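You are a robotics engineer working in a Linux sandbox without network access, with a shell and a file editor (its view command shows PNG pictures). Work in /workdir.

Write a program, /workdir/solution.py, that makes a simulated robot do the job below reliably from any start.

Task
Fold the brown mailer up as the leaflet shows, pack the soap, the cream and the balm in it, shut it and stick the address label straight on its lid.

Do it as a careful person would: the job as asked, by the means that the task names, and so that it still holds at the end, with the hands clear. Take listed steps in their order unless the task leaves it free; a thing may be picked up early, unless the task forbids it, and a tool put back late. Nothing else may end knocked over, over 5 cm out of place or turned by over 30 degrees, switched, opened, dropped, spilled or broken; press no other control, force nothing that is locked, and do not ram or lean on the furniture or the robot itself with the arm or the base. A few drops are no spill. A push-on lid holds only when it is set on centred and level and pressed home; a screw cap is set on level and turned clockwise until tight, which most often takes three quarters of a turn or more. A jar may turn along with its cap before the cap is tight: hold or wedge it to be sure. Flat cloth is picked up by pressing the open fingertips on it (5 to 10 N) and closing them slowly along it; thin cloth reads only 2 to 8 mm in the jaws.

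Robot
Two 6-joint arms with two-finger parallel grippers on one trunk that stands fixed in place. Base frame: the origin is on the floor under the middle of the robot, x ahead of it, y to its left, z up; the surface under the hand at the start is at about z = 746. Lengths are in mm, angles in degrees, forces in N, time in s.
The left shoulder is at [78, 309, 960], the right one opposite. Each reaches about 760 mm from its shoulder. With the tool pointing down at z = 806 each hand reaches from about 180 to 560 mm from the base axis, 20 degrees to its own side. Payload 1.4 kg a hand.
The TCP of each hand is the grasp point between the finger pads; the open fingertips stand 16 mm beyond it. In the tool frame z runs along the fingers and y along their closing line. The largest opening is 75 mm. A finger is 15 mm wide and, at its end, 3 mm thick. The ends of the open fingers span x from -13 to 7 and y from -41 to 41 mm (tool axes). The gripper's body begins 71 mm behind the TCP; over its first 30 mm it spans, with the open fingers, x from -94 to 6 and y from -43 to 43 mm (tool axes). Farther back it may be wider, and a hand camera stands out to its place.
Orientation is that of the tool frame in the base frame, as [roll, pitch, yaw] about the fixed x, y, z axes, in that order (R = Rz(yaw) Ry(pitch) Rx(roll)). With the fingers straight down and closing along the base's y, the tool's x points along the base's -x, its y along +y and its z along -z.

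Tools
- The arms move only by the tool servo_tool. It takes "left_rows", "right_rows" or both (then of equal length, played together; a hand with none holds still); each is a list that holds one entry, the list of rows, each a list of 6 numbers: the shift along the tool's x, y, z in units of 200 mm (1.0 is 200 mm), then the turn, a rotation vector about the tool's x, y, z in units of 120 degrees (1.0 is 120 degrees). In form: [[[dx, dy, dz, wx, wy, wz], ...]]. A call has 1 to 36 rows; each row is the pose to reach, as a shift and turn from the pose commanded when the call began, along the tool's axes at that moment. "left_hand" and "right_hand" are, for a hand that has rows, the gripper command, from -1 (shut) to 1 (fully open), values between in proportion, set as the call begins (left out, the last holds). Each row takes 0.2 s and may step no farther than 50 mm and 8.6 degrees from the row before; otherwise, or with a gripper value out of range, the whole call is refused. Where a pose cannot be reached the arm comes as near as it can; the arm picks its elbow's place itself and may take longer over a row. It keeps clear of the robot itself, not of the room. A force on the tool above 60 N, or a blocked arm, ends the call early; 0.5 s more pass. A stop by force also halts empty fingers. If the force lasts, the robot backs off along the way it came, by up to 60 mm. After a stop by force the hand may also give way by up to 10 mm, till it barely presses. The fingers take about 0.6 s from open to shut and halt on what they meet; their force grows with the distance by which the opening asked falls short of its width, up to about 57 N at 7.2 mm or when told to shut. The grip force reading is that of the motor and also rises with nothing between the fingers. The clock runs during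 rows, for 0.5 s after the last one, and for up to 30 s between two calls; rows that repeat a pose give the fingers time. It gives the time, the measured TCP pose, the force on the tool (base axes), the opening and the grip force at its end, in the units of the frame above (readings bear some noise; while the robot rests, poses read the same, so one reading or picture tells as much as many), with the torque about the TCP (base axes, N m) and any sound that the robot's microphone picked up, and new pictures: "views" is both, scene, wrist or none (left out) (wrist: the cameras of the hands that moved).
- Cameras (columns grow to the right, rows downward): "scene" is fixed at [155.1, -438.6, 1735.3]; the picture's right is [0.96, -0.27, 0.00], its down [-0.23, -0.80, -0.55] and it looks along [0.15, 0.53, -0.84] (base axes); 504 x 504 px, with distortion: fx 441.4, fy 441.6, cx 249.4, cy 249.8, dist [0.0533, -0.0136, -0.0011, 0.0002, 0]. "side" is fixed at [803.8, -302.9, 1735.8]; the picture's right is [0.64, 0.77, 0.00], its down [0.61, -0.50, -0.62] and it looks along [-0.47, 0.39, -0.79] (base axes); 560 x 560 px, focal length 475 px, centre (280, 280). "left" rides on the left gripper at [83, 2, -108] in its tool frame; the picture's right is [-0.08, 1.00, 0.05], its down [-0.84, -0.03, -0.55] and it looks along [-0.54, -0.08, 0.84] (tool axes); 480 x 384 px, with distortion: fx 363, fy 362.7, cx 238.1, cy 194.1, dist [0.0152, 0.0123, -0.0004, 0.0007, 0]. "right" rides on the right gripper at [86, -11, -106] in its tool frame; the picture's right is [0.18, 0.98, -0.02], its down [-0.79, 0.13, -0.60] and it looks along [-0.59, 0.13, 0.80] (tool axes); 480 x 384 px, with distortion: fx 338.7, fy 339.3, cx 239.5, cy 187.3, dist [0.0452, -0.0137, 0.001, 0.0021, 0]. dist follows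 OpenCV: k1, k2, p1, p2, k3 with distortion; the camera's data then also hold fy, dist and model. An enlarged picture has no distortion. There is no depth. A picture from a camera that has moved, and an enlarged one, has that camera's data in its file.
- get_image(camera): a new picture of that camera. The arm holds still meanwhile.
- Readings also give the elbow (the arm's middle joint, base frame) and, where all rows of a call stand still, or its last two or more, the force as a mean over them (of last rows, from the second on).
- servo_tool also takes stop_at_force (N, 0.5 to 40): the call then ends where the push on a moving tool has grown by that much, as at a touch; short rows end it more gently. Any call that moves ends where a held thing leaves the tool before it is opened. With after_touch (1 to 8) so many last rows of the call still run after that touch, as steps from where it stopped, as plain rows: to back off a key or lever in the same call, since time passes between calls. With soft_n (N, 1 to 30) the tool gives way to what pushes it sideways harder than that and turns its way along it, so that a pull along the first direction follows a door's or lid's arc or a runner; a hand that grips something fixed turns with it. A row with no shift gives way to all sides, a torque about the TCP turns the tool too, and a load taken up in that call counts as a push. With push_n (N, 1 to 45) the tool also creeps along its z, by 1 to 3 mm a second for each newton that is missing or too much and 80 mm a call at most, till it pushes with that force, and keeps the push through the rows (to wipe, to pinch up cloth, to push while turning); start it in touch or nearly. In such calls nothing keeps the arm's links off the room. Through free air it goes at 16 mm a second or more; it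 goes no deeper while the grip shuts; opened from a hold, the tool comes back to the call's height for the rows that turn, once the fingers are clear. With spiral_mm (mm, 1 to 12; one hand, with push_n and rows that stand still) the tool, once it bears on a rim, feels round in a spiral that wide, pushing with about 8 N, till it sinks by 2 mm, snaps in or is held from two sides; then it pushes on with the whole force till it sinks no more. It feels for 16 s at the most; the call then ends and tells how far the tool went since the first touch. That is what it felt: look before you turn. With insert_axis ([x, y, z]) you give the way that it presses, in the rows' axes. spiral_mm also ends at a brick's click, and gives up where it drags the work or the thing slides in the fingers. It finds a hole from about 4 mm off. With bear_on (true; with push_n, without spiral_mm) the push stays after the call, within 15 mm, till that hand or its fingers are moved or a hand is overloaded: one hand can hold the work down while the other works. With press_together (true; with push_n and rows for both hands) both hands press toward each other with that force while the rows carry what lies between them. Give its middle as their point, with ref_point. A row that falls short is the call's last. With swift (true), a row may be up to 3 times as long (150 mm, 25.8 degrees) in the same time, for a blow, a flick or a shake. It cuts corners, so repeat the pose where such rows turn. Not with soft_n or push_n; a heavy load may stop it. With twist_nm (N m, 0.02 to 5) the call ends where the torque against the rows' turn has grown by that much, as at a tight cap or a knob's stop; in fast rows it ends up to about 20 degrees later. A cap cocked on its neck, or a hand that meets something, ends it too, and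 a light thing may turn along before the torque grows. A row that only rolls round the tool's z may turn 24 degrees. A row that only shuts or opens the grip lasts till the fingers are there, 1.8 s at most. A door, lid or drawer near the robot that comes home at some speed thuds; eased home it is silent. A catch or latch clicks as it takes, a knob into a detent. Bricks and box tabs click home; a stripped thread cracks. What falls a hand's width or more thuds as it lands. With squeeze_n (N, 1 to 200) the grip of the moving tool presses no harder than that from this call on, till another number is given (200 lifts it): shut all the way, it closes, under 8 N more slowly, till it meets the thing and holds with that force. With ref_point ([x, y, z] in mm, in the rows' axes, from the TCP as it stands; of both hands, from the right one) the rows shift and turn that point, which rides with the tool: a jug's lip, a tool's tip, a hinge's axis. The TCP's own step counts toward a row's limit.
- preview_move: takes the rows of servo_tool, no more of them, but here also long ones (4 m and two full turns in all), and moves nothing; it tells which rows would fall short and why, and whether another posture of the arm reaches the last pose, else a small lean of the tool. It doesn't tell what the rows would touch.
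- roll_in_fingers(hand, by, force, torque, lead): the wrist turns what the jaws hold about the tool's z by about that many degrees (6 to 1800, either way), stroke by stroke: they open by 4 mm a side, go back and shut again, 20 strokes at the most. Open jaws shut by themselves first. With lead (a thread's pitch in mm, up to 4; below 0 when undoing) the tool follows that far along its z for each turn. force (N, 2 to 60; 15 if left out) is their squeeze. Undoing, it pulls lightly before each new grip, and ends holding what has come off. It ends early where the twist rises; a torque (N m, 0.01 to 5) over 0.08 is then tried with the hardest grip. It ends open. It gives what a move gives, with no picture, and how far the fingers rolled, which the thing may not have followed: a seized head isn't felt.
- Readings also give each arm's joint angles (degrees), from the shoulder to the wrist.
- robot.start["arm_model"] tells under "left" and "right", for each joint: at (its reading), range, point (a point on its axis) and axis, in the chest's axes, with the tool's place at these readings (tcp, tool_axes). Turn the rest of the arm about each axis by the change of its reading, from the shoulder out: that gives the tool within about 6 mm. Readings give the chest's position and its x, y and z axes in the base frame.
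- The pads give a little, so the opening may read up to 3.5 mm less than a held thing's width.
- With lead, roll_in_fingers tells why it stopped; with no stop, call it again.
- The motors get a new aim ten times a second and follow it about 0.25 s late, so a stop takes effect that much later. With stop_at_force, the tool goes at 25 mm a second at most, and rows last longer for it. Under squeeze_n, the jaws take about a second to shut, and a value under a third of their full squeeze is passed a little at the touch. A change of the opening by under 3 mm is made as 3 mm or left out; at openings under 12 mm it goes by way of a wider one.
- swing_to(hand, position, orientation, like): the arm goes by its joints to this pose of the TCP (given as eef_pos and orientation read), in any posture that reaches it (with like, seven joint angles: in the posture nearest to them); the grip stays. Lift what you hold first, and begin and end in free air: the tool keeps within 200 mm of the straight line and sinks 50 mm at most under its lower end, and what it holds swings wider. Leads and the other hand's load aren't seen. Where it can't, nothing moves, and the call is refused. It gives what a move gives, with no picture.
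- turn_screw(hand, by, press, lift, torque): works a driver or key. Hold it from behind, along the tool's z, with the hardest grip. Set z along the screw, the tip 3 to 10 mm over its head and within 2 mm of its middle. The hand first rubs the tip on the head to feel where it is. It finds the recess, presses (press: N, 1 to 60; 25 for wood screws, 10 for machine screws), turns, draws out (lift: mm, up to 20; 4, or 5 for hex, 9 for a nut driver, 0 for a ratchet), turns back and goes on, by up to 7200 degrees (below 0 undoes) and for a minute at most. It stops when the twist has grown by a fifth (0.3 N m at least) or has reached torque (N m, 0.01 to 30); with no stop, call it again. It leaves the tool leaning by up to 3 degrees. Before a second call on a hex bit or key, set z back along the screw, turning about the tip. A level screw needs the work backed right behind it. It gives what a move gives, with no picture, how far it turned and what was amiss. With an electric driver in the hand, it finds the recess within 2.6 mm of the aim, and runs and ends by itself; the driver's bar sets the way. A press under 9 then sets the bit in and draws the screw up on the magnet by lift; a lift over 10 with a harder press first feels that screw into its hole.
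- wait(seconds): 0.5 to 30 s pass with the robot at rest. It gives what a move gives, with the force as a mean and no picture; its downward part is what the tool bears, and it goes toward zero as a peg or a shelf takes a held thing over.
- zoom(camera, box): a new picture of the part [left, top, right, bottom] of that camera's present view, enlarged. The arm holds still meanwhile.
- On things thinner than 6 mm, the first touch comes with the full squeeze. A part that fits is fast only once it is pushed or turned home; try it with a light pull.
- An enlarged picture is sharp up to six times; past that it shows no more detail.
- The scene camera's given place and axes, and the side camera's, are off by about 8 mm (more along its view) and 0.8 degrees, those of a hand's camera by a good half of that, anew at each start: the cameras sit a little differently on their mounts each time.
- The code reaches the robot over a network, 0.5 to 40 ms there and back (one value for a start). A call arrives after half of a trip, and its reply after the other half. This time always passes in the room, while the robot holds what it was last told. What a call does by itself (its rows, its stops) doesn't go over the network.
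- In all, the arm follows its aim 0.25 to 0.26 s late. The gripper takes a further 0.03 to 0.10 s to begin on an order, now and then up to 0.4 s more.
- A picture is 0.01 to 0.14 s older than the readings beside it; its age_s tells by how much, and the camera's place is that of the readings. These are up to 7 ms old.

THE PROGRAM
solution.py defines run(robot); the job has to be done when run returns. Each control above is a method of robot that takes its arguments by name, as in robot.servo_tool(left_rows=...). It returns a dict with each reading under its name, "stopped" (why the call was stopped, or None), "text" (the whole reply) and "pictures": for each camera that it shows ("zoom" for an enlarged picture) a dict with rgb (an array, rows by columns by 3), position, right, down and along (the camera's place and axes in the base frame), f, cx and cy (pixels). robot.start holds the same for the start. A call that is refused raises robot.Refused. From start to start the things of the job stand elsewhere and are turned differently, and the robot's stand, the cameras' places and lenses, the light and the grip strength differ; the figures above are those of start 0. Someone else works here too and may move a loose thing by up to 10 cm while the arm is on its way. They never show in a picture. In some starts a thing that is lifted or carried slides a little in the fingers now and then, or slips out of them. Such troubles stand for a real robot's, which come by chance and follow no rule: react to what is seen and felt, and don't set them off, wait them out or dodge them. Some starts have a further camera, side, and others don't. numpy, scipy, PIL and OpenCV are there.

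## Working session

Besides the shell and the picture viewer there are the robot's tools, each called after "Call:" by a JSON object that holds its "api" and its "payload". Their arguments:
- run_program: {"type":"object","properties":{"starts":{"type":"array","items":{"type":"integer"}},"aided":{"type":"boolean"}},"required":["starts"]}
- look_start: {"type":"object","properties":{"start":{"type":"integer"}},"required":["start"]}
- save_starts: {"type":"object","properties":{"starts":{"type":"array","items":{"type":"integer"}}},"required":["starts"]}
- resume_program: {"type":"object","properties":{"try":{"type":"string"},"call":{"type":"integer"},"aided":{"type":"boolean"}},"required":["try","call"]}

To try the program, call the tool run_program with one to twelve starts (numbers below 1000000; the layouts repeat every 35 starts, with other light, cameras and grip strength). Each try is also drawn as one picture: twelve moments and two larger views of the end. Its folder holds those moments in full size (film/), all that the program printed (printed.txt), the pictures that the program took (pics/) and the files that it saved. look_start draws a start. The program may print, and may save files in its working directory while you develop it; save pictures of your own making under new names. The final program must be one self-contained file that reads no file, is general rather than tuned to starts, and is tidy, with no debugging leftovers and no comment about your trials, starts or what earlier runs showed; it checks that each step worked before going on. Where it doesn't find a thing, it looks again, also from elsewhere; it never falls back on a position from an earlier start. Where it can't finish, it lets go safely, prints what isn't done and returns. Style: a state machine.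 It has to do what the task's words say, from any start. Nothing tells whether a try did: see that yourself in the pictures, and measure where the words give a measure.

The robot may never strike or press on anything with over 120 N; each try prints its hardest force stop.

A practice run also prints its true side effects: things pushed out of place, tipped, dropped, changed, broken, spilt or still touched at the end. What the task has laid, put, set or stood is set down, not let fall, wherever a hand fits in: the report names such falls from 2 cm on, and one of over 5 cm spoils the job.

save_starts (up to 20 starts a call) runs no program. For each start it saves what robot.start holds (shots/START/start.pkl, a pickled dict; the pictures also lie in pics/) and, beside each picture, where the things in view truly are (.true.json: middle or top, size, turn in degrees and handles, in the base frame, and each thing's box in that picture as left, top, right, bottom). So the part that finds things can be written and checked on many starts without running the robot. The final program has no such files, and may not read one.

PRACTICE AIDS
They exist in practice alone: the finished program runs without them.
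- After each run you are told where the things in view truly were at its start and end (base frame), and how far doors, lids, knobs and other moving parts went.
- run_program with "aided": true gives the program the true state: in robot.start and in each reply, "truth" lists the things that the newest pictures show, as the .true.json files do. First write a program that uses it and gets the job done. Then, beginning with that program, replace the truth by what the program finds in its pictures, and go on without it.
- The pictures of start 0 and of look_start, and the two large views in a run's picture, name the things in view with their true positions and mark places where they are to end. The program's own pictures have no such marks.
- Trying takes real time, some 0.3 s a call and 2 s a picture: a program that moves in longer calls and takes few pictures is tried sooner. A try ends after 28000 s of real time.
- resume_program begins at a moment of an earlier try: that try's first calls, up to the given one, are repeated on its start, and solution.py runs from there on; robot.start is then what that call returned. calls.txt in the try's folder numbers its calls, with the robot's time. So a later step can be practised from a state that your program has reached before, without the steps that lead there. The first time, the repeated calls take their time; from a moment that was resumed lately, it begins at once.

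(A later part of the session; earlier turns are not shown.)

```bash
cd /workdir && sed -n '/def tucked_in/,$p' src/k_lid.py; grep -n "    def \|^[A-Z]" src/k_lid.py
```

```text
    def tucked_in(self):
        return self.angles["lid"] > 66 and self.angles["tuck"] > 70

    def hold_lid(self, hand):
        """Grip the folded wing below the tuck's way, and turn it well in so that it will clear the side wall."""
        wing = hand + " wing"

        def at(lean, away=0.0):
            return backed(self.on_wing(hand, lean, self.angles[wing], 44, 37), away)

        stages = [(lambda b, k=k: at(b, k), self.shape({"tuck": 114}), 26) for k in (0, 50)]
        lean, = self.choose(hand, [(b / 200, (b,)) for b in range(54, 87, 2)], stages, skip=[wing])
        self.take_wing(hand, at(lean))
        self.angles[wing] = max(self.angles[wing], 96)
        self.rig.line(hand, [at(lean)])

    def brace(self, hand):
        """Set a fingertip against the foot of the back wall, as a stop for the light box. Gives its way out."""
        self.park(hand)
        clear, touch = self.plan(hand, [self.behind("back", (DEPTH + up, SIGN[hand] * v), {}, off)
                                        for up, v, off in ((28, 30, 12), (9, 0, 0))])
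        self.go(hand, clear, 0, [touch], 40)
        return clear

    def plant(self, hand, shift):
        """Move the fingertip that stops the box, and press it on the table so that it no longer gives way."""
        pose = self.arms[hand].goal
        low = Stop(apply(pose, TIP) * vec(1, 1, 0) + shift, EZ, self.angles).poses(pose[None, :3, :3])[0]
        self.shove(hand, [shifted(pose, shift), low, low, low], [-force * EZ for force in (0, 2, 8, 15)], 25)
        self.holds[hand] = "face"
        st(self, "planted", hand)  # TRACE

    def raise_lid(self, hand):
        """Push a lid that hangs half shut back from within."""
        stops = []
        for i, angle in enumerate(np.linspace(self.angles["lid"], -34, 7)):
            shape = self.shape({"lid": angle})
            point, normal = self.face("tuck", (TUCK_AT + 22, SIGN[hand] * 64, THICK + 8 * (i == 0)), shape)
            stops.append(Stop(point, normal, shape, ["tuck"] if i else ()))
        outside = Stop(stops[0].point + 50 * SIGN[hand] * self.place[:3, 1], stops[0].normal, self.angles)
        clear, *poses = self.plan(hand, [outside] + stops)
        self.go(hand, clear, 0, poses[:1])
        self.shove(hand, poses[1:], [-0.35 * i * self.panel("lid", s.angles)[:3, 2] for i, s in enumerate(stops[1:], 1)], 35)
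        st(self, "lid raised", hand)  # TRACE
        self.rig.call("wait", seconds=5)
        self.rig.line(hand, poses[1:-1][::-1] + [shifted(poses[1], (clear - poses[0])[:3, 3])], 60)
        self.angles["lid"] = -8

    def corner(self, lid):
        return self.rim("lid", (TUCK_AT, 0), 0, self.shape({"lid": lid}))

    def astride(self, hand, lean, tuck, lid, opening, off=0.0):
        """Tool pose with one fingertip on the lid and the other on the tuck."""
        tilt = np.clip(92 + lid, 90, 112)
        along = min(47, (opening * math.sin(math.radians(tilt)) - 2) / math.sin(math.radians(tuck)))
        tip = polar(along, tuck) + polar(MID + off, tuck - 90) + (0, MID) + polar(opening, -tilt)
        tip += polar(6.2 * math.sin(math.radians(lean)), 90 - tilt)
        return fork(self.corner(lid), SIGN[hand], opening, tilt, -SIGN[hand] * lean, *tip)

    def on_lid(self, hand, lean, lid, tilt, opening):
        """Tool pose with one fingertip on the lid near its front edge."""
        up, out = polar(6.2 * math.sin(math.radians(lean)), tilt)
        return fork(self.corner(lid), SIGN[hand], opening, tilt, -SIGN[hand] * lean, out - 29, up)

    def shut_lid(self, hand):
        """Two fingertips take the corner between lid and tuck, which curls the tuck in, and swing it into the box.

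        The other hand holds the lid back until the tuck is curled, and then stops the box from sliding away.
        The tuck is bent no more than it must be: its spring against the front wall keeps the lid down.
        """
        mate, arm = other(hand), self.arms[hand]
        bent, ajar, tucked = self.angles["tuck"], self.angles["lid"], self.tucked_in()
        # What is added to the push and to the pose, in the axes of the lid.
        extra, offset = np.zeros(3), np.zeros(3)

        def swing(pose, tuck, lid, on_tuck, opening):
            self.angles.update(tuck=tuck, lid=lid)
            axes = self.panel("lid")[:3, :3]
            crease = np.interp(lid, (0, 24, 40, 55, 70), (90, 330, 320, 220, 150))
            on_face = (crease - on_tuck * (44 + 108 * math.cos(math.radians(tuck)))) / 80 * (lid > ajar)
            pose, push = shifted(pose, axes @ offset), on_tuck * self.panel("tuck")[:3, 2] + axes @ (on_face * EZ + extra)
            self.shove(hand, [pose] * 2, [push] * 2, 40, opening)
            lag = (apply(pose, TIP) - arm.tip) @ axes
            note(f"swing {tuck:.0f} {lid:.0f} extra {extra} lag {lag} nudge {offset[0]:.1f} w {arm.opening}", tr())  # TRACE
            extra[:] = np.clip(extra * (1, 1, 0.8) + 0.1 * lag, -3, 3)

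        def curl(tuck, lid, opening=GAP):
            swing(self.astride(hand, lean, tuck, lid, opening), tuck, lid, min(0.05 * tuck - 1, 3.9), opening)

        def check_curl(tuck, lid):
            """Go deeper or less deep over the corner until the tuck is seen to have about this angle."""
            for _ in range(4):
                seen = self.glance(hand, {"tuck": tuck, "lid": lid})
                miss = 0 if seen is None or seen.margins["tuck"] < 5 else seen.angles["tuck"] - tuck
                if -3 < miss < 6 or miss < -18:
                    break
                offset[0] += np.clip(0.8 * miss, -6, 6)
                curl(tuck, lid)
            if miss < -7:
                raise Failure("the tuck has not curled")

        first, last = (bent, ajar, CURL[0][1], 14), (*SWING[-1], GAP)
        lean, = self.choose(hand, [(b / 150, (b,)) for b in range(0, 56, 5)],
                            [(lambda b, k=k: self.astride(hand, b, *k), self.shape({"tuck": k[0], "lid": k[1]}), k[2])
                             for k in (last if tucked else first, last)], False, ["tuck", "lid", "front"])
        if tucked:
            clear = self.brace(mate)
            self.go(hand, shifted(self.on_lid(hand, lean, ajar, 144, GAP), 15 * EZ), GAP)
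        else:
            self.hold_lid(mate)
            self.go(hand, self.astride(hand, lean, *first), first[2])
            self.holds[hand] = "corner"
            for tuck, opening in CURL:
                curl(max(tuck, bent + 4), ajar, opening)
            self.free_wing(mate)
            self.place = (self.glance(hand, {"tuck": 102, "lid": ajar + 4}) or self).place
            clear = self.brace(mate)
            for tuck, lid in (step for step in SWING if step[1] > ajar + 4):
                curl(tuck, lid)
                if lid == 32:
                    before, self.place = self.place, (self.glance(hand, {"tuck": tuck, "lid": lid - 4}) or self).place
                    self.plant(mate, gap(before, self.place)[0] * before[:3, 0])
                elif lid == 48:
                    check_curl(tuck, lid)
        for lid, tilt, on_tuck, opening in ((70, 127, 2.5, GAP), (73, 144, 0, GAP), (79, 160, 0, GAP), (86, 168, 0, 62)):
            extra *= 0.4
            if lid > ajar:
                swing(self.on_lid(hand, lean, lid, tilt, opening), 100, lid, on_tuck, opening)
        for lid, force in ((91, 6), (93, 12)):
            self.shove(hand, [self.on_lid(hand, lean, lid, 172, 66)] * 2, [-force * EZ] * 2, 40, 66)
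            st(self, "pressed", hand); note(self.rig.heard, tr("lid", "tuck flap"))  # TRACE
        self.angles.update({"lid": 90, "tuck": 90, "left wing": 91, "right wing": 91})
        self.holds.pop(hand, None)
        self.release(mate)
        self.rig.line(mate, [clear])
        self.rig.call("wait", seconds=15)
        self.lift_off(hand, 70)
        st(self, "off", hand); note(tr("lid", "tuck flap"))  # TRACE
6:SPRING = 0.64
8:GAP = 45
10:CURL = ((52, 62), (64, 62), (77, 62), (88, 58), (97, 52), (104, GAP), (106, GAP))
11:SWING = ((104, -8), (104, 0), (104, 8), (104, 16), (105, 24), (107, 32), (109, 40), (111, 48), (112, 55), (112, 62), (111, 68))
16:    def on_wing(self, hand, lean, angle, along=66, out=26):
21:    def take_wing(self, hand, pose):
28:    def free_wing(self, hand):
33:    def turn_wing(self, hand):
50:    def pinch_wing(self, hand, end=162):
55:        def at(lean, out, opening=opening):
71:    def break_tuck(self, hand):
75:        def at(lean, v, angle):
100:    def tucked_in(self):
103:    def hold_lid(self, hand):
107:        def at(lean, away=0.0):
116:    def brace(self, hand):
124:    def plant(self, hand, shift):
132:    def raise_lid(self, hand):
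148:    def corner(self, lid):
151:    def astride(self, hand, lean, tuck, lid, opening, off=0.0):
159:    def on_lid(self, hand, lean, lid, tilt, opening):
164:    def shut_lid(self, hand):
175:        def swing(pose, tuck, lid, on_tuck, opening):
186:        def curl(tuck, lid, opening=GAP):
189:        def check_curl(tuck, lid):
```

```bash
cd /workdir && python3 tools/calls.py 093_start211 564 574 left | cut -c1-200; python3 tools/calls.py 093_start217 595 605 left | cut -c1-200;  python3 - <<'E'
import sys; sys.path.insert(0,'/workdir/tools')
from data import *
L=load('093_start210')
for e in L:
    if e['n'] in (559,561): print(e['reply'].get('stopped'), [(k,v) for k,v in e['reply'].items() if 'reach' in k])
E
python3 tools/calls.py 093_start215 340 348 left | cut -c1-260; tools/nn 093_start215 'CHECKPOINT pick soap' 12 200
```

```text
564 servo l at [44  3 79] goal [46  0 92] w 46.0 g 0 F [-5  4  1] -171/15/179   
565 servo l at [43  1 66] goal [46  0 67] w 45.8 g 0 F [ 0  0 15] -174/15/179   
566 servo l at [40 -1 66] goal [32  0 66] w 45.6 g 0 F [ 2 -2 17] -176/17/180   
567 servo l at [26 -3 66] goal [18  0 65] w 45.8 g 0 F [ 2  0 13] -177/17/180 box[387, 21, 761] yaw-8 tilt0  
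568 servo l at [16 -3 65] goal [ 5  0 65] w 45.8 g 0 F [-2  4 13] -177/18/-180 box[380, 22, 761] yaw-9 tilt0  
569 servo l at [ 3 -4 65] goal [-9  0 64] w 45.8 g 0 F [ 1 -1 15] -177/18/-180 box[370, 22, 761] yaw-10 tilt0  
570 servo l at [-8 -6 64] goal [-23   0  63] w 45.8 g 0 F [ 1  0 15] -180/11/180 box[363, 22, 761] yaw-11 tilt0  
571 servo l at [-27  -3  63] goal [-37   0  62] w 45.8 g 0 F [-1  1 14] -176/3/180 box[354, 23, 761] yaw-11 tilt0  
572 servo l at [-42  -2  64] goal [-50   0  63] w 46.0 g 0 F [ 2 -1 14] -2/11/180 box[341, 23, 761] yaw-12 tilt0  
573 servo l at [-44  -3  66] goal [-50   0  63] w 46.0 g 0 F [2 0 5] -0/12/180   
574 servo l at [-50   3  78] goal [-50   0  88] w 46.0 g 0 F [-3  3 -2] -7/13/180   
595 servo l at [46  1 86] goal [47  0 93] w 46.4 g 0 F [ 3 -4  0] -175/29/-180   
596 servo l at [46  0 70] goal [47  0 68] w 46.2 g 0 F [ 1 -3 12] -176/30/-180 box[437, 14, 744] yaw32 tilt0  
597 servo l at [40  0 69] goal [33  0 68] w 46.2 g 0 F [ 2 -2 13] -177/32/-179 box[436, 14, 744] yaw32 tilt0  
598 servo l at [26 -1 69] goal [19  0 68] w 46.2 g 0 F [ 1  0 13] -177/31/-179 box[427, 8, 744] yaw30 tilt0  
599 servo l at [15 -2 69] goal [ 5  0 68] w 46.3 g 0 F [-1  3 13] -177/32/-179 box[420, 4, 744] yaw28 tilt0  
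600 servo l at [ 1 -3 69] goal [-8  0 67] w 46.3 g 0 F [ 2 -1 14] -178/32/-179 box[413, -2, 744] yaw26 tilt0  
601 servo l at [-14  -3  69] goal [-22   0  67] w 46.2 g 0 F [ 1 -1 14] -178/32/-179 box[406, -8, 744] yaw24 tilt0  
602 servo l at [-27  -3  68] goal [-36   0  67] w 46.2 g 0 F [ 1  0 14] -178/31/-179 box[401, -13, 744] yaw23 tilt0  
603 servo l at [-43  -4  68] goal [-49   0  67] w 46.2 g 0 F [ 0 -1 14] -178/31/-179 box[392, -19, 744] yaw21 tilt0  
604 servo l at [-42  -5  70] goal [-49   0  67] w 46.3 g 0 F [ 3 -3  6] -178/32/-179   
605 servo l at [-48   1  81] goal [-49   0  92] w 46.4 g 0 F [-3  4 -1] -175/30/-180   
None [('left hand out of reach, approached as far as the arm can', 'row 5 (row 5: the arm would meet the other arm; short by 10.0 mm and 0.0 degrees)')]
None [('left hand out of reach, approached as far as the arm can', 'row 1 (row 1: the arm would meet the other arm; short by 12.0 mm and 1.0 degrees)')]
340 servo l at [395 315  48] goal [396 314  50] w 64.6 g 0 F [ 0  1 -1] -178/20/-178   
342 servo l at [402 315  10] goal [405 314  12] w 64.6 g 0 F [-4 -2  2] -178/20/-178   
343 servo l at [405 314  10] goal [405 314  12] w 46.9 g 8 F [-1  0  0] -178/20/-178   
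344 servo l at [391 316  46] goal [396 314  50] w 46.9 g 8 F [ 1  1 -2] -177/19/-178   
345 servo l at [395 316 246] goal [-12   0  99] w 17.7 g 0 F [4 1 3] -178/20/-178   stopped in row 6 (left hand): the held thing left the tool; the comman
346 servo l at [-13   0  97] goal [-12   0  99] w 0.0 g 43 F [ 0  0 -1] 105/21/89   
347 servo l at [-13   0  97] goal [-12   0  99] w 0.0 g 43 F [1 0 0] 105/21/89   
337 == pick soap 
339 found soap [463.8 473.3] err [3.1 0.6 -0.2 0.3] [-0.1 0.6]
341 still lies soap 0.98
343 gripped soap l at [405.1 314.4 9.8] err [0.2 0. -2.2] F [-1. -0.3 0.] w 46.9 
343 [484.0, 465.0, 762.0] -137.0 0 [753.0, 772.0]
344 == stow soap 
345 !! {'stopped': 'stopped in row 6 (left hand): the held thing left the tool; the commanded pose is now the measured one'}
346 above l at [-13.4 -0. 97.2] err [-1.9 -0. -1.8] F [0.1 -0.2 0.7] w 0.0 
346 [476.0, 456.0, 762.0] -138.0 0 [753.0, 772.0]
347 FAILURE the soap has slipped out of the fingers ['state_stow', 'stow', 'check_carton']
353 == stow soap 
356 look [0.2 0.1 0.1] 86%/2 1s
```

```bash
cd /workdir && for d in runs/08[0-9]_* runs/09*_*; do if grep -q "label off" $d/notes.txt 2>/dev/null; then echo -n "${d#runs/} "; grep -hE "label plan|held label|label off|\] laid|over lid" $d/notes.txt | tail -5 | sed -E 's/^\[[^]]*\] //; s/TRUE.*//; s/ F \[.*//; s/array//; s/([0-9]\.[0-9])[0-9]+/\1/g; s/  */ /g; s/over lid r at \[[^]]*\]/ov/; s/laid r at \[[^]]*\]/laid/; s/label //' | tr '\n' '|'; echo; fi; done | cut -c1-300
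```

```text
080_start180 plan (1, 10) 55 50 0 0.4|ov err [-3.5 -0.6 -7.1]|laid err [ 0.1 -0.1 2.9]|off [ 2.6 -0.9 2.2 0. 0. 0.7] [370.0, 36.0, 811.0] -91.0 2 [808.0, 813.0] [367.0, 37.0, 748.0] -91.0 0 [746.0, 749.0] |
080_start181 plan (1, 10) 60 50 0 0.2|ov err [-1.2 -0.6 -2.5]|laid err [ 1.2 -0.9 -0.8]|off [ 4. 1.2 1. 0. 0. -0.6] [391.0, 28.0, 807.0] -89.0 2 [805.0, 810.0] [388.0, 27.0, 745.0] -88.0 0 [743.0, 746.0] |
080_start183 plan (-1, 0) 40 50 30 3.5|plan (-1, 0) 40 50 0 0.8|ov err [-1.6 -0. -1.3]|laid err [ 2.3 -0.6 2. ]|off [1.2 1.4 0. 0. 0. 0.2] [392.0, 31.0, 806.0] -61.0 2 [804.0, 809.0] [390.0, 31.0, 744.0] -61.0 0 [742.0, 745.0] |
081_start176 plan (1, 10) 55 55 0 0.2|ov err [ 0.5 -0. -1.7]|held (([ 3.8, 1.8, -1.7]), -1.0)|laid err [ 1.6 -0.8 -1.1]|off [2. 0.3 1.4 0. 0. 0. ] [398.0, 29.0, 824.0] -92.0 2 [821.0, 827.0] [395.0, 28.0, 761.0] -91.0 0 [760.0, 763.0] |
082_start184 plan (-1, -10) 50 55 0 0.5|ov err [-1.9 2.2 -1.9]|held (([ 1.9, 1.8, -3.8]), -0.0)|laid err [ 0.7 -0.2 0.2]|off [ 2.3 -0. 0.8 0. 0. 0.5] [381.0, 21.0, 804.0] -62.0 2 [801.0, 807.0] [380.0, 20.0, 741.0] -62.0 0 [740.0, 743.0] |
082_start185 ov err [-3. -0.1 -3.8]|held None|held None|laid err [-2.5 -2.2 -2. ]|off [1.5 0.9 1.4 0. 0. 1. ] [372.0, 34.0, 814.0] -90.0 2 [811.0, 817.0] [370.0, 32.0, 751.0] -91.0 0 [750.0, 753.0] |
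082_start193 ov err [ 0. 0.3 -2.2]|held None|held None|laid err [ 1.8 -0.9 -1.3]|off [2.6 0.7 1.5 0. 0. 0.3] [389.0, 18.0, 812.0] -91.0 2 [810.0, 815.0] [384.0, 18.0, 750.0] -91.0 0 [748.0, 751.0] |
082_start194 plan (-1, -10) 50 60 0 0.4|ov err [-0.7 -1. 0.5]|held (([ 1.9, -2.9, -1.4]), -0.0)|laid err [-0.5 -0. -0.2]|off [ 3.3 2. 1.1 0. 0. -0.2] [396.0, 4.0, 811.0] -46.0 2 [809.0, 814.0] [393.0, 2.0, 749.0] -46.0 0 [747.0, 750.0] |
089_start198 plan (1, -10) 60 55 0 0.1|ov err [ 0.8 -0.1 -3.5]|held (([ 2.5, -0.8, -2.7]), -0.4)|laid err [ 2.1 -0.1 1.6]|off [ 2.9 -0.4 1.5 0. 0. 0. ] [397.0, 16.0, 813.0] -91.0 2 [811.0, 816.0] [395.0, 17.0, 751.0] -91.0 0 [749.0, 752.0] |
089_start204 plan (1, 20) 40 55 0 1.0|ov err [-0.3 0.2 -1.4]|held (([ 7.3, 2.8, -1.6]), 1.4)|laid err [ 0.7 -0.5 0. ]|off [ 1.2 -2.4 2.6 0. 0. 0.8] [403.0, 41.0, 812.0] -92.0 2 [810.0, 814.0] [402.0, 42.0, 749.0] -93.0 0 [747.0, 750.0] |
089_start206 plan (-1, 0) 45 50 0 0.7|ov err [-0.8 -1. -0.4]|held (([ 1.4, -1.5, -2.9]), 0.5)|laid err [1.4 0.7 0.5]|off [0.6 1.5 1.4 0. 0. 0.8] [382.0, -3.0, 809.0] -62.0 2 [807.0, 811.0] [381.0, -5.0, 746.0] -63.0 0 [744.0, 747.0] |
089_start207 plan (1, -10) 60 55 0 0.1|ov err [-0.3 -0.1 -1.3]|held (([ 0.9, -1.7, -1.7]), -0.8)|laid err [ 2. -0.4 0.6]|off [ 0.8 -2.4 0.9 0. 0. -0.2] [393.0, 41.0, 816.0] -93.0 2 [814.0, 817.0] [392.0, 43.0, 752.0] -92.0 0 [751.0, 754.0] |
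093_start208 plan (1, 0) 60 55 0 0.5|ov err [-1.7 0.1 -1.8]|held (([ 1. , 1.6, -2.5]), -0.3)|laid err [ 0.1 -0.7 -0.9]|off [ 5.8 -0.7 0.5 0. 0. 0.1] [397.0, 28.0, 805.0] -91.0 2 [802.0, 808.0] [392.0, 27.0, 742.0] -91.0 0 [741.0, 744.0] |
093_start210 plan (1, 20) 40 55 0 0.7|ov err [ 0.2 1. -0.2]|held (([-1.5, 1.7, -1.8]), -0.8)|laid err [0.3 0.9 1.1]|off [-0.8 0.6 2.1 0. 0. -0.1] [406.0, 9.0, 810.0] -91.0 2 [808.0, 812.0] [406.0, 9.0, 747.0] -91.0 0 [745.0, 748.0] |
093_start211 plan (1, 10) 55 60 0 0.2|ov err [ 1.7 -2.4 -4.4]|held (([ 7.5, 3. , -4.2]), -0.6)|laid err [ 3. -5. -3.4]|off [ 0.1 -2.2 0.4 0. 0. 0.6] [342.0, 21.0, 825.0] -102.0 2 [823.0, 826.0] [341.0, 23.0, 761.0] -102.0 0 [760.0, 763.0] |
093_start212 plan (-1, 0) 45 60 0 0.4|ov err [-2.1 -0.8 -0.6]|held (([ 1.1, -1.7, -3.6]), -1.2)|laid err [0.3 0. 1.3]|off [1.8 1.5 1.1 0. 0. 0.1] [416.0, 16.0, 806.0] -63.0 2 [804.0, 809.0] [415.0, 14.0, 744.0] -63.0 0 [742.0, 745.0] |
093_start214 plan (1, 10) 40 55 0 1.2|ov err [-3.1 0. -0.3]|held (([ 0.8, -1.1, -4. ]), -0.3)|laid err [ 0.4 0.7 -0.4]|off [ 7.3 -1.6 1.1 0. 0. 0.7] [403.0, 9.0, 820.0] -93.0 2 [817.0, 823.0] [396.0, 10.0, 757.0] -93.0 0 [756.0, 759.0] |
093_start215 plan (1, 20) 60 55 0 0.1|ov err [-3. -1.7 -3.6]|held (([ 1.5, -0.2, -4.8]), 0.5)|laid err [-2.4 -2. -4. ]|off [0.8 0.5 1.5 0. 0. 0.8] [395.0, 2.0, 811.0] -95.0 2 [809.0, 813.0] [394.0, 2.0, 748.0] -95.0 0 [746.0, 749.0] |
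093_start216 plan (1, 20) 60 55 0 0.2|ov err [-2.1 -0.5 -3.6]|held (([ 3.3, 3.2, -4.1]), -1.3)|laid err [ 1.1 -1.9 -1.9]|off [ 3.8 0.6 2.8 0. 0. -0.4] [397.0, 13.0, 807.0] -93.0 2 [805.0, 810.0] [390.0, 12.0, 745.0] -93.0 0 [743.0, 746.0] |
093_start217 plan (-1, 10) 50 60 0 0.2|ov err [-2.3 -0.7 -5.4]|held (([ 9.3, 2.4, -4.8]), 0.8)|laid err [-3.3 -0.5 -3.6]|off [-2.3 -1.5 1.2 0. 0. 0.6] [390.0, -22.0, 807.0] -69.0 2 [805.0, 809.0] [392.0, -19.0, 744.0] -69.0 0 [742.0, 745.0] |
093_start218 plan (-1, 0) 45 60 0 0.4|ov err [-0.6 -1.3 -0.6]|held (([ 2.7, -0.2, -1. ]), -0.0)|laid err [ 0.8 -0.1 0.4]|off [4. 1. 1.7 0. 0. 0.5] [432.0, 12.0, 806.0] -61.0 2 [804.0, 809.0] [429.0, 12.0, 744.0] -62.0 0 [742.0, 745.0] |
093_start219 plan (-1, 0) 50 55 0 0.3|ov err [-1.9 -0.6 -1.8]|held (([ 3.7, -1.4, -2.8]), -0.5)|laid err [0.8 0.1 0.9]|off [4. 2.1 1.2 0. 0. 0.3] [411.0, 14.0, 804.0] -61.0 2 [801.0, 807.0] [409.0, 12.0, 741.0] -62.0 0 [740.0, 743.0] |
```

```bash
cd /workdir && python3 - <<'E'
import sys; sys.path.insert(0,'tools')
from ed import *
sub('m_label','''            self.shove("left", [shifted(self.arms["left"].goal, 5 * EZ), shifted(pose, 7 * EZ)] + [pose] * 3,
                       [-k * EZ for k in (0, 0, 0, 5, 9)], 50)
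        self.lift_off("left")
''','''            heights, forces = (15, 15, 6, 0, 0, 0, 0, 8, 15, 15), (0, 0, 0, 2, 8, 8, 0, 0, 0, 0)
            self.shove("left", [shifted(pose, h * EZ) for h in heights], [-f * EZ for f in forces], 80)
''')
sub('e_survey','sphere_gap(centres, radii, theirs, their_radii) - 10,','sphere_gap(centres, radii, theirs, their_radii) - 22,')
E
cat exp/squeeze2.py; for d in runs/07[89]_*; do echo $d; grep -v "CHECK\|plan\|choose" $d/notes.txt | tail -22 | cut -c1-170; done | head -90
```

```text
def main(robot):
    job=revive(Job,robot); arm=job.arms['left']; plain=job.rig.grip
    class Stop_(Exception): pass
    def R():
        s='%.1f%s'%(arm.opening,job.rig.heard); job.rig.heard=''; return s
    for f,to in ((1,0),(1,15),(4,0),(7,0)):
        plain('left',75,3,squeeze_n=200); t0=DEV['clock']; out=[]; home=arm.goal
        for i in range(4):
            job.rig.play({'left':[shifted(home,3*(i%2==0)*EZ)]},{'left':to} if i==0 else None,None,**({'squeeze_n':f} if i==0 else {})); out.append('%.1fs:'%(DEV['clock']-t0)+R())
        note('speed',f,to,*out)
    plain('left',0,3,squeeze_n=200)
    def grip(hand,width,rows=3,**o):
        if o.get('squeeze_n')!=GENTLE: return plain(hand,width,rows,**o)
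        w0=arm.opening; out=[]; w={'cream':30.9,'balm':22.9}[DEV['nm']]
        plain(hand,w+6,2,squeeze_n=2)
        for i in range(20):
            plain(hand,w+2.2,2); a=arm.opening-w; plain(hand,w-1,3,squeeze_n=2); out.append('%.1f>'%a+R()); w=max(arm.opening,w-0.3); plain(hand,w+6,2)
        note(DEV['nm'],'step',*out); out=[]
        for i in range(20):
            plain(hand,w+1.2,2); a=arm.opening-w; plain(hand,0,3,squeeze_n=2); out.append('%.1f>'%a+R()); w=arm.opening; plain(hand,w+5,2)
        note(DEV['nm'],'near',*out)
        plain(hand,w0,3,squeeze_n=200); job.lift_off(hand,50); raise Stop_()
    job.rig.grip=grip
    for name in ('cream','balm'):
        job.find_cartons([name],job.around(job.obstacles[name],260))
        DEV['nm']=name
        try: job.pick(name)
        except Stop_: pass
runs/078_start117
[49 71s] sight left 26 0.76 [ 1.1  0.3  1.8  0.3  0.7 -0.1]
[51 73s] sight left 152 0.93 [-0.9 -0.8  0.5  0.2  0.   0. ]
[53 77s] sight left 128 0.98 [ 0.9 -0.4 -1.  -0.2 -0.1 -0.1]
[55 78s] sight left 149 0.94 [ 0.  -0.1 -0.9  0.1  0.  -0.2]
[57 82s] sight left 132 0.94 [ 0.8  0.4  0.1 -0.1 -0.  -0.1]
[59 86s] sight left 100 0.95 [ 3.6  3.4 -2.9 -0.2  0.3  0.2]
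[61 87s] sight left 116 0.96 [-1.6 -0.3 -0.1  0.1  0.2 -0.1]
[63 90s] sight left 74 0.86 [ 1.1 -1.3  1.7  0.5  0.4  0.2]
[63 90s] calibrated left [ 0.3  0.4  0.6  0.2  0.3  0.3  0.6  0.9  0.2 20.1  3.6  1.1] [  0.4   0.9   0.8  -2.4   0.4   1.3   0.1   0.4  -0.4  -0.2  -0.2  -0.1   0.3   0.
[67 93s] leaflet [824.4 -62.4   0. ] -7.00 rear 739.31
[69 98s] found cream [529.2 288.1] err [-1.7 -0.5  0.8  1.4] [-0.5 -3.2]
[69 98s] found balm [558.4 210.8] err [-2.1  0.7 -0.2  1.7] [1.1 1.2]
[69 98s] found soap [528.6 391.1] err [-2.2 -0.5 -0.2  1.4] [-0.7 -1.3]
[71 100s] found order board [554.9 285.3] err [ -0.3 -19.9  -2.5   1. ] [-1. 16.]
[75 104s] look [-0.  -0.1 -0. ] 98%/3     2s
[77 108s] found cream [530.  287.2] err [-0.9 -1.4  0.8  0.3] [-0.1 -1.3]
[117 163s] !! {'heard': 'crack'}
[129 177s] cream [102.0, 31.0, 17.0] z5.4 f1 1.9s 30.8 30.8 up4 f2 1.1s 30.3 30.3 up3 f3 1.1s 29.2 29.2 up5 29.8 28.7 29.2 28.4 28.4 28.6 28.6 28.6 28.9 28.7 28.6 23.6cra
[134 185s] found balm [559.3 210.2] err [-1.3  0.1 -0.2  1.3] [0.6 1. ]
[137 192s] !! {'heard': 'crack'}
[186 260s] balm [73.0, 23.0, 18.0] z7.7 f1 2.1s 19.7 19.0crack up3 f2 2.0s 18.2 18.2 up7 f3 2.1s 17.2 17.2 up6 17.2 17.2 17.2 16.7 16.7 16.8 16.7 16.8 16.2 15.8 15.8 15.8
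[189 264s] wall 283 cpu 15
runs/078_start140
[61 86s] sight left 117 0.85 [ 0.4 -0.2  0.4  0.   0.1 -0.1]
[63 88s] sight left 91 0.96 [ 1.  -0.6  0.3  0.7  0.5  0.2]
[63 88s] calibrated left [0.5 0.8 0.2 0.6 0.3 0.4 0.1 0.3 0.4 0.2 0.  0.3 1. ] [-0.1  1.   0.3  1.3 -1.4  2.3 -0.2 -0.1 -0.4  0.1 -0.6  0.   0.4  0.2  0.2  0.2 14.9 17.4 
[67 92s] leaflet [696.3 163.7   0. ] -3.00 rear 683.92
[69 97s] found cream [350.1 529.3] err [ 1.  -2.4 -0.2 -1.5] [-0.3 -2.1]
[69 97s] found soap [464.5 548.9] err [ 1.4 -3.8 -0.2  0.3] [-1.2 -1.9]
[69 97s] found balm [275.4 541.8] err [ 1.3 -1.9 -0.2 -1.7] [1.3 0. ]
[71 99s] found order board [361.6 550.1] err [ 4.6 -4.6 -3.5  0. ] [-1.  7.]
[75 102s] look [ 0.2  0.2 -0. ] 98%/3     1s
[77 106s] found soap [465.8 549.7] err [ 2.7 -3.  -0.2 -0.2] [-2.3 -1.4]
[79 108s] found soap [465.4 548.8] err [ 2.4 -3.9 -0.2  0.8] [-1.6 -1.3]
[79 108s] found balm [276.2 541.4] err [ 2.2 -2.3 -0.2 -1.4] [0.3 0.5]
[81 111s] found cream [350.7 529.2] err [ 1.7 -2.5 -0.2 -0.2] [-0.6 -2.1]
[81 111s] found balm [276.  541.6] err [ 2.  -2.1 -0.2 -0.6] [ 1.4 -0.1]
[133 202s] cream [94.0, 29.0, 18.0] z6.1 f1 3.3s 0.0 0.0 up0 f2 2.6s 0.0 0.0 up0 f3 2.5s 0.0 0.0 up0 0.0 0.0 0.0 0.0 0.0 0.0 0.0 0.0 0.0 0.0 0.0 0.5 3:0.5 4:0.5 5:0.5 6:0
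[138 210s] found cream [384.5 578.9] err [ 2.5 -2.8 -0.2 -0.2] [-1.  -2.6]
[140 213s] found cream [383.9 577.9] err [ 1.9 -3.8 -0.2 -0.2] [-1.5 -1.6]
[140 213s] found soap [465.  548.2] err [ 2.  -4.5 -0.2 -0.3] [-2.3 -1.9]
[140 213s] found balm [275.8 540.9] err [ 1.8 -2.8 -0.2 -0.9] [1.1 0.8]
[191 285s] !! {'heard': 'crack'}
[191 285s] balm [71.0, 22.0, 19.0] z5.6 f1 2.0s 22.3 22.3 up8 f2 1.8s 21.4 21.4 up7 f3 1.2s 21.4 21.4 up10 21.4 21.4 21.4 21.4 21.4 20.7 20.5 20.5 20.5 20.7 20.7 20.7 3:2
[194 289s] wall 277 cpu 15
runs/078_start143
[55 84s] sight left 162 0.84 [ 1.  -0.7  0.5  0.1  0.3  0.1]
[57 87s] sight left 151 0.92 [ 0.9  1.5  0.1 -0.3  0.  -0.1]
[59 90s] sight left 71 0.84 [-3.1 -0.7 -0.5  0.2 -0.6  0.7]
[61 93s] sight left 117 0.87 [ 0.8  0.2  0.6 -0.1  0.3 -0.1]
[63 95s] sight left 100 0.92 [ 0.9 -0.1  0.4  0.3  0.4  0.2]
[63 95s] calibrated left [0.8 0.6 1.3 0.7 0.3 0.5 0.5 0.6 0.2 0.4 0.6 0.4 0.8] [ -0.7   0.4   0.1   0.1   0.4   4.4  -0.1   0.2  -0.3   0.2  -0.5  -0.    0.4   0.2   0.3 
[67 99s] leaflet [754.5  99.5   0. ] 1.00 rear 649.30
[69 103s] found balm [547.6 526.5] err [-2.7 -2.4  0.8  0.8] [ 0.3 -0.1]
[69 103s] found soap [370.8 546.1] err [-2.2 -1.8  0.8 -0.5] [-0.3 -2.9]
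[69 103s] found cream [471.4 541.2] err [-2.7 -1.4  0.8 -0.1] [ 0.3 -4.2]
[71 105s] found order board [476.1 528. ] err [-2.3 -1.7 -2.5 -0. ] [2. 1.]
[75 108s] look [0.1 0.  0. ] 93%/3 UNSOUND    3s
[77 114s] found balm [548.6 527.8] err [-1.8 -1.1  0.8  0.8] [-0.9  0.1]
[77 114s] found soap [372.7 546.9] err [-0.3 -1.   0.8 -0.3] [-1.1 -1.6]
[79 116s] found balm [548.5 527.9] err [-1.9 -1.1  0.8  1.8] [-0.6  0.8]
[79 116s] found soap [371.6 546.8] err [-1.4 -1.1  0.8 -0.3] [-1.3 -0.6]
[81 118s] found soap [371.8 547.1] err [-1.2 -0.8  0.8  0. ] [-2.2 -0.9]
[81 118s] found cream [472.1 542. ] err [-2.  -0.7  0.8  0.2] [-0.5 -1.3]
[133 189s] cream [102.0, 31.0, 18.0] z7.9 f1 1.8s 31.3 31.3 up5 f2 1.6s 31.3 31.3 up3 f3 1.2s 31.6 31.6 up2 31.3 31.3 31.3 31.3 31.3 31.3 31.3 31.3 31.6 31.3 31.6 31.3 3:
[138 197s] found balm [548.9 528.5] err [-1.5  0.6  0.8  0.5] [0.1 0. ]
[190 268s] balm [75.0, 24.0, 18.0] z4.6 f1 2.0s 23.5 23.5 up9 f2 1.8s 23.2 23.2 up13 f3 1.9s 23.2 23.2 up11 23.5 23.5 23.2 23.5 23.5 23.5 23.5 23.2 23.2 23.2 23.2 23.2 3:
[193 272s] wall 282 cpu 16
runs/078_start168
[55 80s] sight left 187 0.92 [-0.3  0.3 -1.  -0.1 -0.   0. ]
[57 82s] sight left 134 0.84 [ 0.3  0.1 -0.3 -0.1  0.  -0.1]
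[59 86s] sight left 160 0.97 [-0.6  0.6  0.2  0.   0.  -0.2]
[61 88s] sight left 115 0.96 [ 0.9  0.1  0.7 -0.1  0.3 -0. ]
[61 88s] calibrated left [0.8 0.6 0.5 0.7 0.1 0.4 0.3 0.3 1.5 0.2 0.2 0.9 0.3] [ -0.2   1.7  -0.1   0.8  -0.4  -2.1  -0.3   0.   -0.3  -0.1  -0.2   0.    0.4   0.1   0.2 
[65 92s] leaflet [746.6 189.5   0. ] 0.00 rear 730.71
[67 96s] found soap [438.5 508.3] err [-2.5  1.3  0.8  0.8] [-3.3 -1.1]
[69 98s] found soap [438.7 506.5] err [-2.3 -0.5  0.8  0.5] [-2.5 -0.9]
[71 100s] found balm [511.4 605.6] err [-1.6 -1.4  1.8  2.8] [0.3 0.1]
[71 100s] found cream [457.1 590.3] err [-0.9 -0.7  0.8  1.2] [-3.9 -2.1]
[71 100s] found soap [440.5 505.9] err [-0.5 -1.1  0.8  0.9] [-2.7 -0.8]
[73 101s] found order board [473.4 570.7] err [-2.6 -2.3 -2.5  1. ] [2. 2.]
[77 105s] look [ 0.4 -0.1 -0. ] 99%/3     2s
[80 116s] found balm [510.7 606.4] err [-2.3 -0.6  1.8  0.1] [-0.7 -0.1]
[80 116s] found cream [456.3 590.7] err [-1.7 -0.3  0.8 -0.8] [-1.9 -1.7]
[80 116s] found soap [439.4 506.3] err [-1.6 -0.7  0.8  0.5] [-2.  -3.4]
[133 197s] cream [91.0, 28.0, 19.0] z6.2 f1 2.6s 27.3 27.3 up9 f2 1.7s 27.3 27.3 up5 f3 1.9s 27.3 27.3 up7 27.3 27.3 27.3 27.3 27.3 27.8 27.3 27.3 27.3 27.3 27.3 27.8 3:2
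[138 203s] found balm [510.9 606. ] err [-2.1 -1.   1.8 -0. ] [-0.3  0.1]
[138 203s] found cream [455.5 589. ] err [-1.5 -1.   0.8  0.4] [-3.9 -1.3]
[138 203s] found soap [439.1 505.9] err [-1.9 -1.1  0.8  0.8] [-1.9 -2.9]
```

```bash
cd /workdir && for d in runs/079_*; do echo $d; grep -E "speed|step|near" $d/notes.txt | cut -c1-330; done; grep -hE "\] (cream|balm) \[" runs/078_start1{17,40}/notes.txt | cut -c1-400; python3 - <<'E'
import glob,re,sys,pickle
sys.path.insert(0,'/workdir/tools')
for d in sorted(glob.glob('/workdir/runs/0[89]*_*')):
    try: t=open(d+'/notes.txt').read()
    except: continue
    g=re.findall(r'gripped (\w+) l at .*? err \[(.*?)\] F \[.*?\] w ([\d.]+)',t)
    if not g: continue
    S={}
    try:
        L=pickle.load(open(d+'/log.pkl','rb'))
        for e in L:
            for x in e['reply'].get('truth',[]): S.setdefault(x['name'],x.get('size'))
    except Exception as ex: pass
    def sz(n):
        k=[v for q,v in S.items() if n in q and v]
        return k[0][1] if k else None
    print(d[-12:],' '.join(f'{n} {w}/{sz(n)}' for n,e,w in g),'CRACK' if 'crack' in t else '')
E
```

```text
runs/079_start117
[80 108s] speed 1 0 0.7s:64.9 1.4s:53.0 2.4s:41.0 3.1s:29.1
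[85 114s] speed 1 15 1.2s:60.0 2.0s:47.9 2.9s:36.0 3.7s:24.0
[90 119s] speed 4 0 1.0s:62.9 1.7s:50.8 2.5s:38.9 3.2s:27.0
[95 124s] speed 7 0 0.7s:66.0 1.4s:54.1 2.2s:42.0 2.9s:29.9
[160 202s] cream step 1.2>29.1 1.5>29.8crack 2.3>28.7 1.6>27.7 2.9>26.7 0.4>28.7 2.5>27.7 2.8>25.7 0.2>25.5 0.4>27.5 1.7>25.5 2.8>26.5 0.2>26.5 1.6>24.5 1.9>25.5 2.2>25.5 2.5>24.5 2.8>24.5 2.0>23.5 2.3>24.5
[220 270s] cream near 1.6>23.0 1.0>18.0 0.9>17.9 1.0>17.2 1.8>16.0 1.9>16.0 0.8>16.0 1.0>15.5 1.0>15.5 2.0>15.0 1.0>14.8 1.0>14.8 1.0>15.0 1.0>14.8 1.0>15.0 1.0>15.0 2.0>15.0 1.0>15.0 2.0>15.0 1.0>14.8
[287 347s] balm step 1.4>21.9crack 2.4>21.9 1.7>21.1 2.0>20.1 2.3>21.1 1.6>20.1 1.9>20.1 2.2>19.0 2.5>20.1 1.7>18.0 2.0>18.0 0.5>17.2 1.8>17.5 1.6>17.3 1.5>17.2 1.8>17.2 2.1>17.2 2.4>17.2 1.7>17.2 2.0>17.2
[347 414s] balm near 2.0>16.8 2.1>16.3 1.0>15.8 1.0>15.5 1.0>15.3 1.0>15.0 1.0>15.1 1.1>15.1 1.1>15.0 1.0>15.1 1.1>15.0 1.0>14.8 2.0>14.8 2.0>14.8 1.0>14.8 1.0>14.8 1.0>14.8 0.0>14.8 1.0>14.6 1.0>14.8
[129 177s] cream [102.0, 31.0, 17.0] z5.4 f1 1.9s 30.8 30.8 up4 f2 1.1s 30.3 30.3 up3 f3 1.1s 29.2 29.2 up5 29.8 28.7 29.2 28.4 28.4 28.6 28.6 28.6 28.9 28.7 28.6 23.6crack 3:17.5 4:17.9 5:17.9 6:17.9 7:17.9 8:17.9 10:17.3 12:17.3 15:16.8 20:14.5 30:13.9 50:13.6
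[186 260s] balm [73.0, 23.0, 18.0] z7.7 f1 2.1s 19.7 19.0crack up3 f2 2.0s 18.2 18.2 up7 f3 2.1s 17.2 17.2 up6 17.2 17.2 17.2 16.7 16.7 16.8 16.7 16.8 16.2 15.8 15.8 15.8 3:15.8 4:15.8 5:15.8 6:15.8 7:15.8 8:15.8 10:15.3 12:15.3 15:15.0 20:15.0 30:12.6 50:11.4
[133 202s] cream [94.0, 29.0, 18.0] z6.1 f1 3.3s 0.0 0.0 up0 f2 2.6s 0.0 0.0 up0 f3 2.5s 0.0 0.0 up0 0.0 0.0 0.0 0.0 0.0 0.0 0.0 0.0 0.0 0.0 0.0 0.5 3:0.5 4:0.5 5:0.5 6:0.5 7:0.5 8:0.5 10:0.5 12:0.5 15:0.5 20:0.5 30:0.5 50:0.5
[191 285s] balm [71.0, 22.0, 19.0] z5.6 f1 2.0s 22.3 22.3 up8 f2 1.8s 21.4 21.4 up7 f3 1.2s 21.4 21.4 up10 21.4 21.4 21.4 21.4 21.4 20.7 20.5 20.5 20.5 20.7 20.7 20.7 3:20.5 4:20.5 5:20.5 6:20.5 7:20.5 8:20.5 10:20.5 12:20.2 15:20.0 20:20.0 30:17.9crack
080_start176 cream 30.70/31.0 balm 20.40/21.0 soap 45.40/45.0 
080_start179 cream 26.20/30.0 balm 20.50/21.0 soap 51.60/52.0 
080_start180 cream 30.10/31.0 balm 23.40/24.0 soap 47.00/47.0 
080_start181 cream 31.50/32.0 balm 20.80/21.0 soap 46.60/47.0 
080_start182 cream 27.60/28.0 balm 22.20/22.0 soap 44.40/44.0 
080_start183 cream 28.70/29.0 balm 20.90/21.0 soap 47.70/48.0 
082_start184 cream 28.40/31.0 balm 21.50/22.0 soap 49.30/49.0 
082_start185 cream 26.50/29.0 cream 27.90/29.0 balm 21.80/22.0 soap 45.90/46.0 
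082_start188 cream 30.20/31.0 balm 19.00/22.0 soap 48.20/48.0 
082_start190 cream 28.40/29.0 balm 23.10/24.0 soap 48.40/49.0 
082_start192 cream 30.40/31.0 balm 22.00/22.0 soap 45.90/46.0 
082_start193 cream 30.70/31.0 balm 0.00/23.0 soap 49.10/49.0 
082_start194 cream 28.80/30.0 balm 19.40/22.0 soap 47.70/48.0 
089_start196 cream 26.90/28.0 balm 20.70/21.0 soap 44.50/45.0 
089_start197 cream 28.80/29.0 balm 22.70/23.0 soap 47.90/48.0 
089_start198 cream 31.90/32.0 balm 20.70/21.0 soap 44.50/45.0 
089_start200 cream 29.90/30.0 balm 22.00/22.0 soap 47.60/48.0 
089_start201 cream 27.50/28.0 balm 22.10/22.0 soap 50.60/51.0 
089_start202 cream 27.60/28.0 balm 22.50/23.0 soap 46.50/46.0 
089_start204 cream 27.30/28.0 balm 22.00/23.0 soap 48.60/49.0 
089_start206 cream 31.20/32.0 balm 19.80/23.0 soap 45.40/45.0 CRACK
089_start207 cream 29.30/30.0 balm 19.90/20.0 soap 48.50/49.0 
093_start208 cream 28.50/29.0 balm 22.70/23.0 soap 44.80/45.0 
093_start210 cream 27.80/29.0 balm 19.00/22.0 soap 44.60/45.0 CRACK
093_start211 cream 30.00/31.0 balm 19.80/21.0 soap 45.20/45.0 
093_start212 cream 29.30/30.0 balm 23.50/24.0 soap 50.60/51.0 
093_start214 cream 28.80/30.0 balm 20.80/21.0 soap 51.60/52.0 
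093_start215 cream 30.30/31.0 balm 23.50/24.0 soap 46.90/47.0 soap 46.90/47.0 
093_start216 cream 31.10/32.0 balm 20.70/21.0 soap 46.60/47.0 
093_start217 cream 27.30/28.0 balm 21.40/22.0 soap 44.30/44.0 
093_start218 cream 28.10/29.0 balm 20.40/21.0 soap 47.70/48.0 
093_start219 cream 29.70/31.0 balm 19.30/22.0 soap 49.30/49.0 
```

```bash
cd /workdir && python3 - <<'E'
import glob,re,sys,pickle,numpy as np
R={'cream':[],'balm':[],'soap':[]}
for d in sorted(glob.glob('/workdir/runs/0[89]*_*')):
    try: t=open(d+'/notes.txt').read()
    except: continue
    if 'gripped cream' not in t: continue
    S={}
    L=pickle.load(open(d+'/log.pkl','rb'))
    for e in L:
        for x in e['reply'].get('truth',[]): S.setdefault(x['name'],x.get('size'))
    last={}
    for l in t.split('\n'):
        m=re.search(r'found (cream|balm|soap) .* \[([^\]]*)\]$',l)
        if m: last[m[1]]=np.array(m[2].split(),float)
        m=re.search(r'^\[(\d+).*gripped (\w+) l at .* w ([\d.]+)',l)
        if m and m[2] in last and float(m[3])>5:
            s=[v for q,v in S.items() if m[2] in q and v][0]
            g=[e for e in L if e['n']==int(m[1])][0]['reply']['left_grip_force']
            R[m[2]].append([*s[:2],*(last[m[2]]+s[:2]),float(m[3]),g])
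np.set_printoptions(precision=2,suppress=True,linewidth=220)
for n,r in R.items():
    r=np.array(r); k=r[:,1].sum()/r[:,0].sum()
    print(n,'ratio',1/k,'res',np.std(r[:,1]-k*r[:,0]))
    tw=k*r[:,0]
    print(' len err',(r[:,2]-r[:,0]).round(1)); print(' wid err',(r[:,3]-tw).round(1)); print(' grip-true',(r[:,4]-tw).round(1)); print(' g',r[:,5])
E
grep -n "CARTONS =" -A2 src/g_sight.py
```

```text
cream ratio 3.2593718338399187 res 0.27209039493772086
 len err [ 0.  -1.1 -0.4 -0.5 -0.9  0.4 -1.7 -0.7 -1.2 -0.6 -0.7 -0.5  0.3 -1.2 -1.  -1.4 -1.3 -0.5 -0.4 -0.9 -1.2 -0.8 -0.7 -1.4 -1.3 -0.7 -0.9 -1.2 -1.7 -1.3 -0.9 -1.2 -1.4]
 wid err [-0.1 -1.1 -0.6 -1.1 -1.2 -2.8 -0.2  1.2  0.3 -0.9 -2.4 -1.3 -0.6 -0.3 -1.4 -2.1 -1.3 -2.9 -0.3 -1.4 -0.9 -0.9  0.4 -2.7 -0.9 -0.5 -2.3 -1.6  0.6 -0.9 -2.2 -1.7 -0.2]
 grip-true [-0.3 -3.6 -0.6 -0.7 -0.6 -0.4 -2.3 -2.  -0.6 -0.8 -0.7 -0.9 -0.6 -1.3 -0.7 -0.7 -0.3 -0.8 -0.4 -0.3 -0.9 -0.7 -0.5 -0.6 -1.  -1.  -0.8 -1.  -0.4 -1.1 -0.9 -1.  -1. ]
 g [4.4 5.9 7.2 4.4 7.4 5.6 6.2 6.  7.  4.3 5.2 6.7 4.1 7.4 4.6 7.7 6.6 5.9 5.4 5.9 5.  3.  2.9 6.4 4.9 4.3 4.9 3.4 6.8 4.8 5.2 7.4 4.8]
balm ratio 3.1976573938506587 res 0.2716675218478604
 len err [ 1.3  0.3  0.9  1.   0.6  1.1  1.4 -0.3  1.7  0.4  1.5  1.3  0.1  1.2  0.4  1.4  0.8  0.  -0.9  1.3  0.5  0.2  0.8  0.8  0.   0.3  0.3  0.5  0.7  0.8  1.2]
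 wid err [ 1.9 -0.5  1.2 -0.3  0.1  0.7  1.1  0.5  0.9 -0.8 -0.6 -0.3  1.2  0.5  0.2  0.9  0.5  0.4  0.3 -0.2 -0.3 -0.4  0.4  0.6  0.8  0.1  0.6 -0.5 -0.1  0.4  0.1]
 grip-true [-0.2 -0.5 -0.4 -0.5 -0.  -0.1 -0.7 -0.1 -3.2 -0.7 -0.5 -2.8  0.1 -0.1 -0.3 -0.2 -0.1 -0.  -0.8 -3.7 -0.4 -0.1 -3.2 -0.8  0.  -0.2 -0.3 -0.6 -0.8 -0.6 -2.9]
 g [6.2 3.  6.9 7.3 6.6 5.8 5.3 5.5 3.8 7.1 7.5 3.4 4.3 7.  4.7 6.8 8.  6.1 5.1 5.2 6.9 2.8 3.3 3.8 4.6 3.3 7.2 4.9 5.2 4.2 6. ]
soap ratio 1.7097186700767264 res 0.31594701566067446
 len err [-0.3 -3.  -0.5 -1.   0.3 -2.1 -0.1  0.2 -1.1 -1.3  0.  -1.6 -0.8 -1.3 -0.4 -1.1 -1.2 -1.1 -0.9 -0.8 -0.4 -0.4 -1.3 -1.  -0.1 -0.8 -3.9 -0.1  0.7 -1.2 -0.3 -1.3 -0.2]
 wid err [-0.2 -1.  -0.1 -0.3 -0.6  0.2 -0.2 -0.6  0.6 -0.4 -0.8 -0.3 -1.4 -2.1 -1.3 -0.3 -1.6 -1.3 -1.  -1.5 -0.9  0.6 -2.6 -1.5 -2.  -1.3 -0.9  0.8  1.1 -1.  -1.7 -1.  -0.6]
 grip-true [-0.2  0.1  0.2 -0.2 -0.1 -0.3  0.2 -0.3  0.2 -0.1 -0.3 -0.  -0.3 -0.5 -0.1  0.  -0.4 -0.3  0.3 -0.5 -0.2 -0.  -0.2 -0.4 -0.4 -0.3  0.1  0.1  0.1 -0.2 -0.2 -0.3  0.2]
 g [ 6.4  6.2  6.7  8.   6.3  5.4  7.4  5.6  6.3  6.2  5.9  6.7  9.1 10.4  5.3  5.9  8.2 10.3  5.6  9.3  8.2  6.6  6.2  8.3  8.1  9.4  6.   7.9  6.8  9.3  5.9  8.6  9. ]
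8:CARTONS = {"cream": vec(97, 30), "balm": vec(70, 22), "soap": vec(82, 48)}
9-LABEL = vec(57, 38, 0)
10-CORNERS = np.array([(x, y, z) for x in (1, -1) for y in (1, -1) for z in (1, -1)], float)
```

```bash
cd /workdir && cat > exp/squeeze3.py <<'E'
def main(robot):
    job=revive(Job,robot); job.state_survey(); arm=job.arms['left']; plain=job.rig.grip; call=job.rig.call
    class Stop_(Exception): pass
    last={}
    def spy(tool,**a):
        r=call(tool,**a); last.update(r); return r
    job.rig.call=spy
    def R():
        s='%.1f/%.0f%s'%(arm.opening,last['left_grip_force'],job.rig.heard); job.rig.heard=''; return s
    def grip(hand,width,rows=3,**o):
        if o.get('squeeze_n')!=4: return plain(hand,width,rows,**o)
        w0=arm.opening; out=[]; ln=2*job.goods[DEV['nm']].half[0]; w={'cream':(ln+.8)/3.26-.3,'balm':(ln-.7)/3.2}[DEV['nm']]
        for i in range(18):
            plain(hand,w-1.7,7,squeeze_n=4); out.append(R()); plain(hand,w+14+i%3*0.4,1,squeeze_n=200)
        note(DEV['nm'],'limit w %.1f'%w,*out); out=[]
        for i in range(8):
            plain(hand,w-2.0,7,squeeze_n=4); a=R(); plain(hand,0,3,squeeze_n=4); out.append(a+'>'+R()); plain(hand,w+14,1,squeeze_n=200)
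        note(DEV['nm'],'then shut',*out)
        plain(hand,w0,3,squeeze_n=200); job.lift_off(hand,50); raise Stop_()
    job.rig.grip=grip
    for name in ('balm','cream'):
        for _ in range(2):
            job.find_cartons([name],job.around(job.goods[name],260)+job.beside('left'))
            DEV['nm']=name
            try: job.pick(name)
            except Stop_: break
            except Failure as e: note('F',e)
E
python3 tools/build.py exp/squeeze3.py && OMP_NUM_THREADS=1 timeout 200 python3 tools/mock.py 12 2>&1 | tail -5 | cut -c1-200
```

```text
[146 206s] !! {'sound': 'click, click'}
[146 206s] cream then shut 31.0/0click, click>31.0/0 31.0/0click, click>31.0/0 31.0/0click, click>31.0/0 31.0/0click, click>31.0/0 31.0/0click, click>31.0/0 31.0/0click, click>31.0/0 31.0/0click, clic
[147 207s] !! {'sound': 'click, click'}
[149 210s] wall 2 cpu 2 mem 129
```

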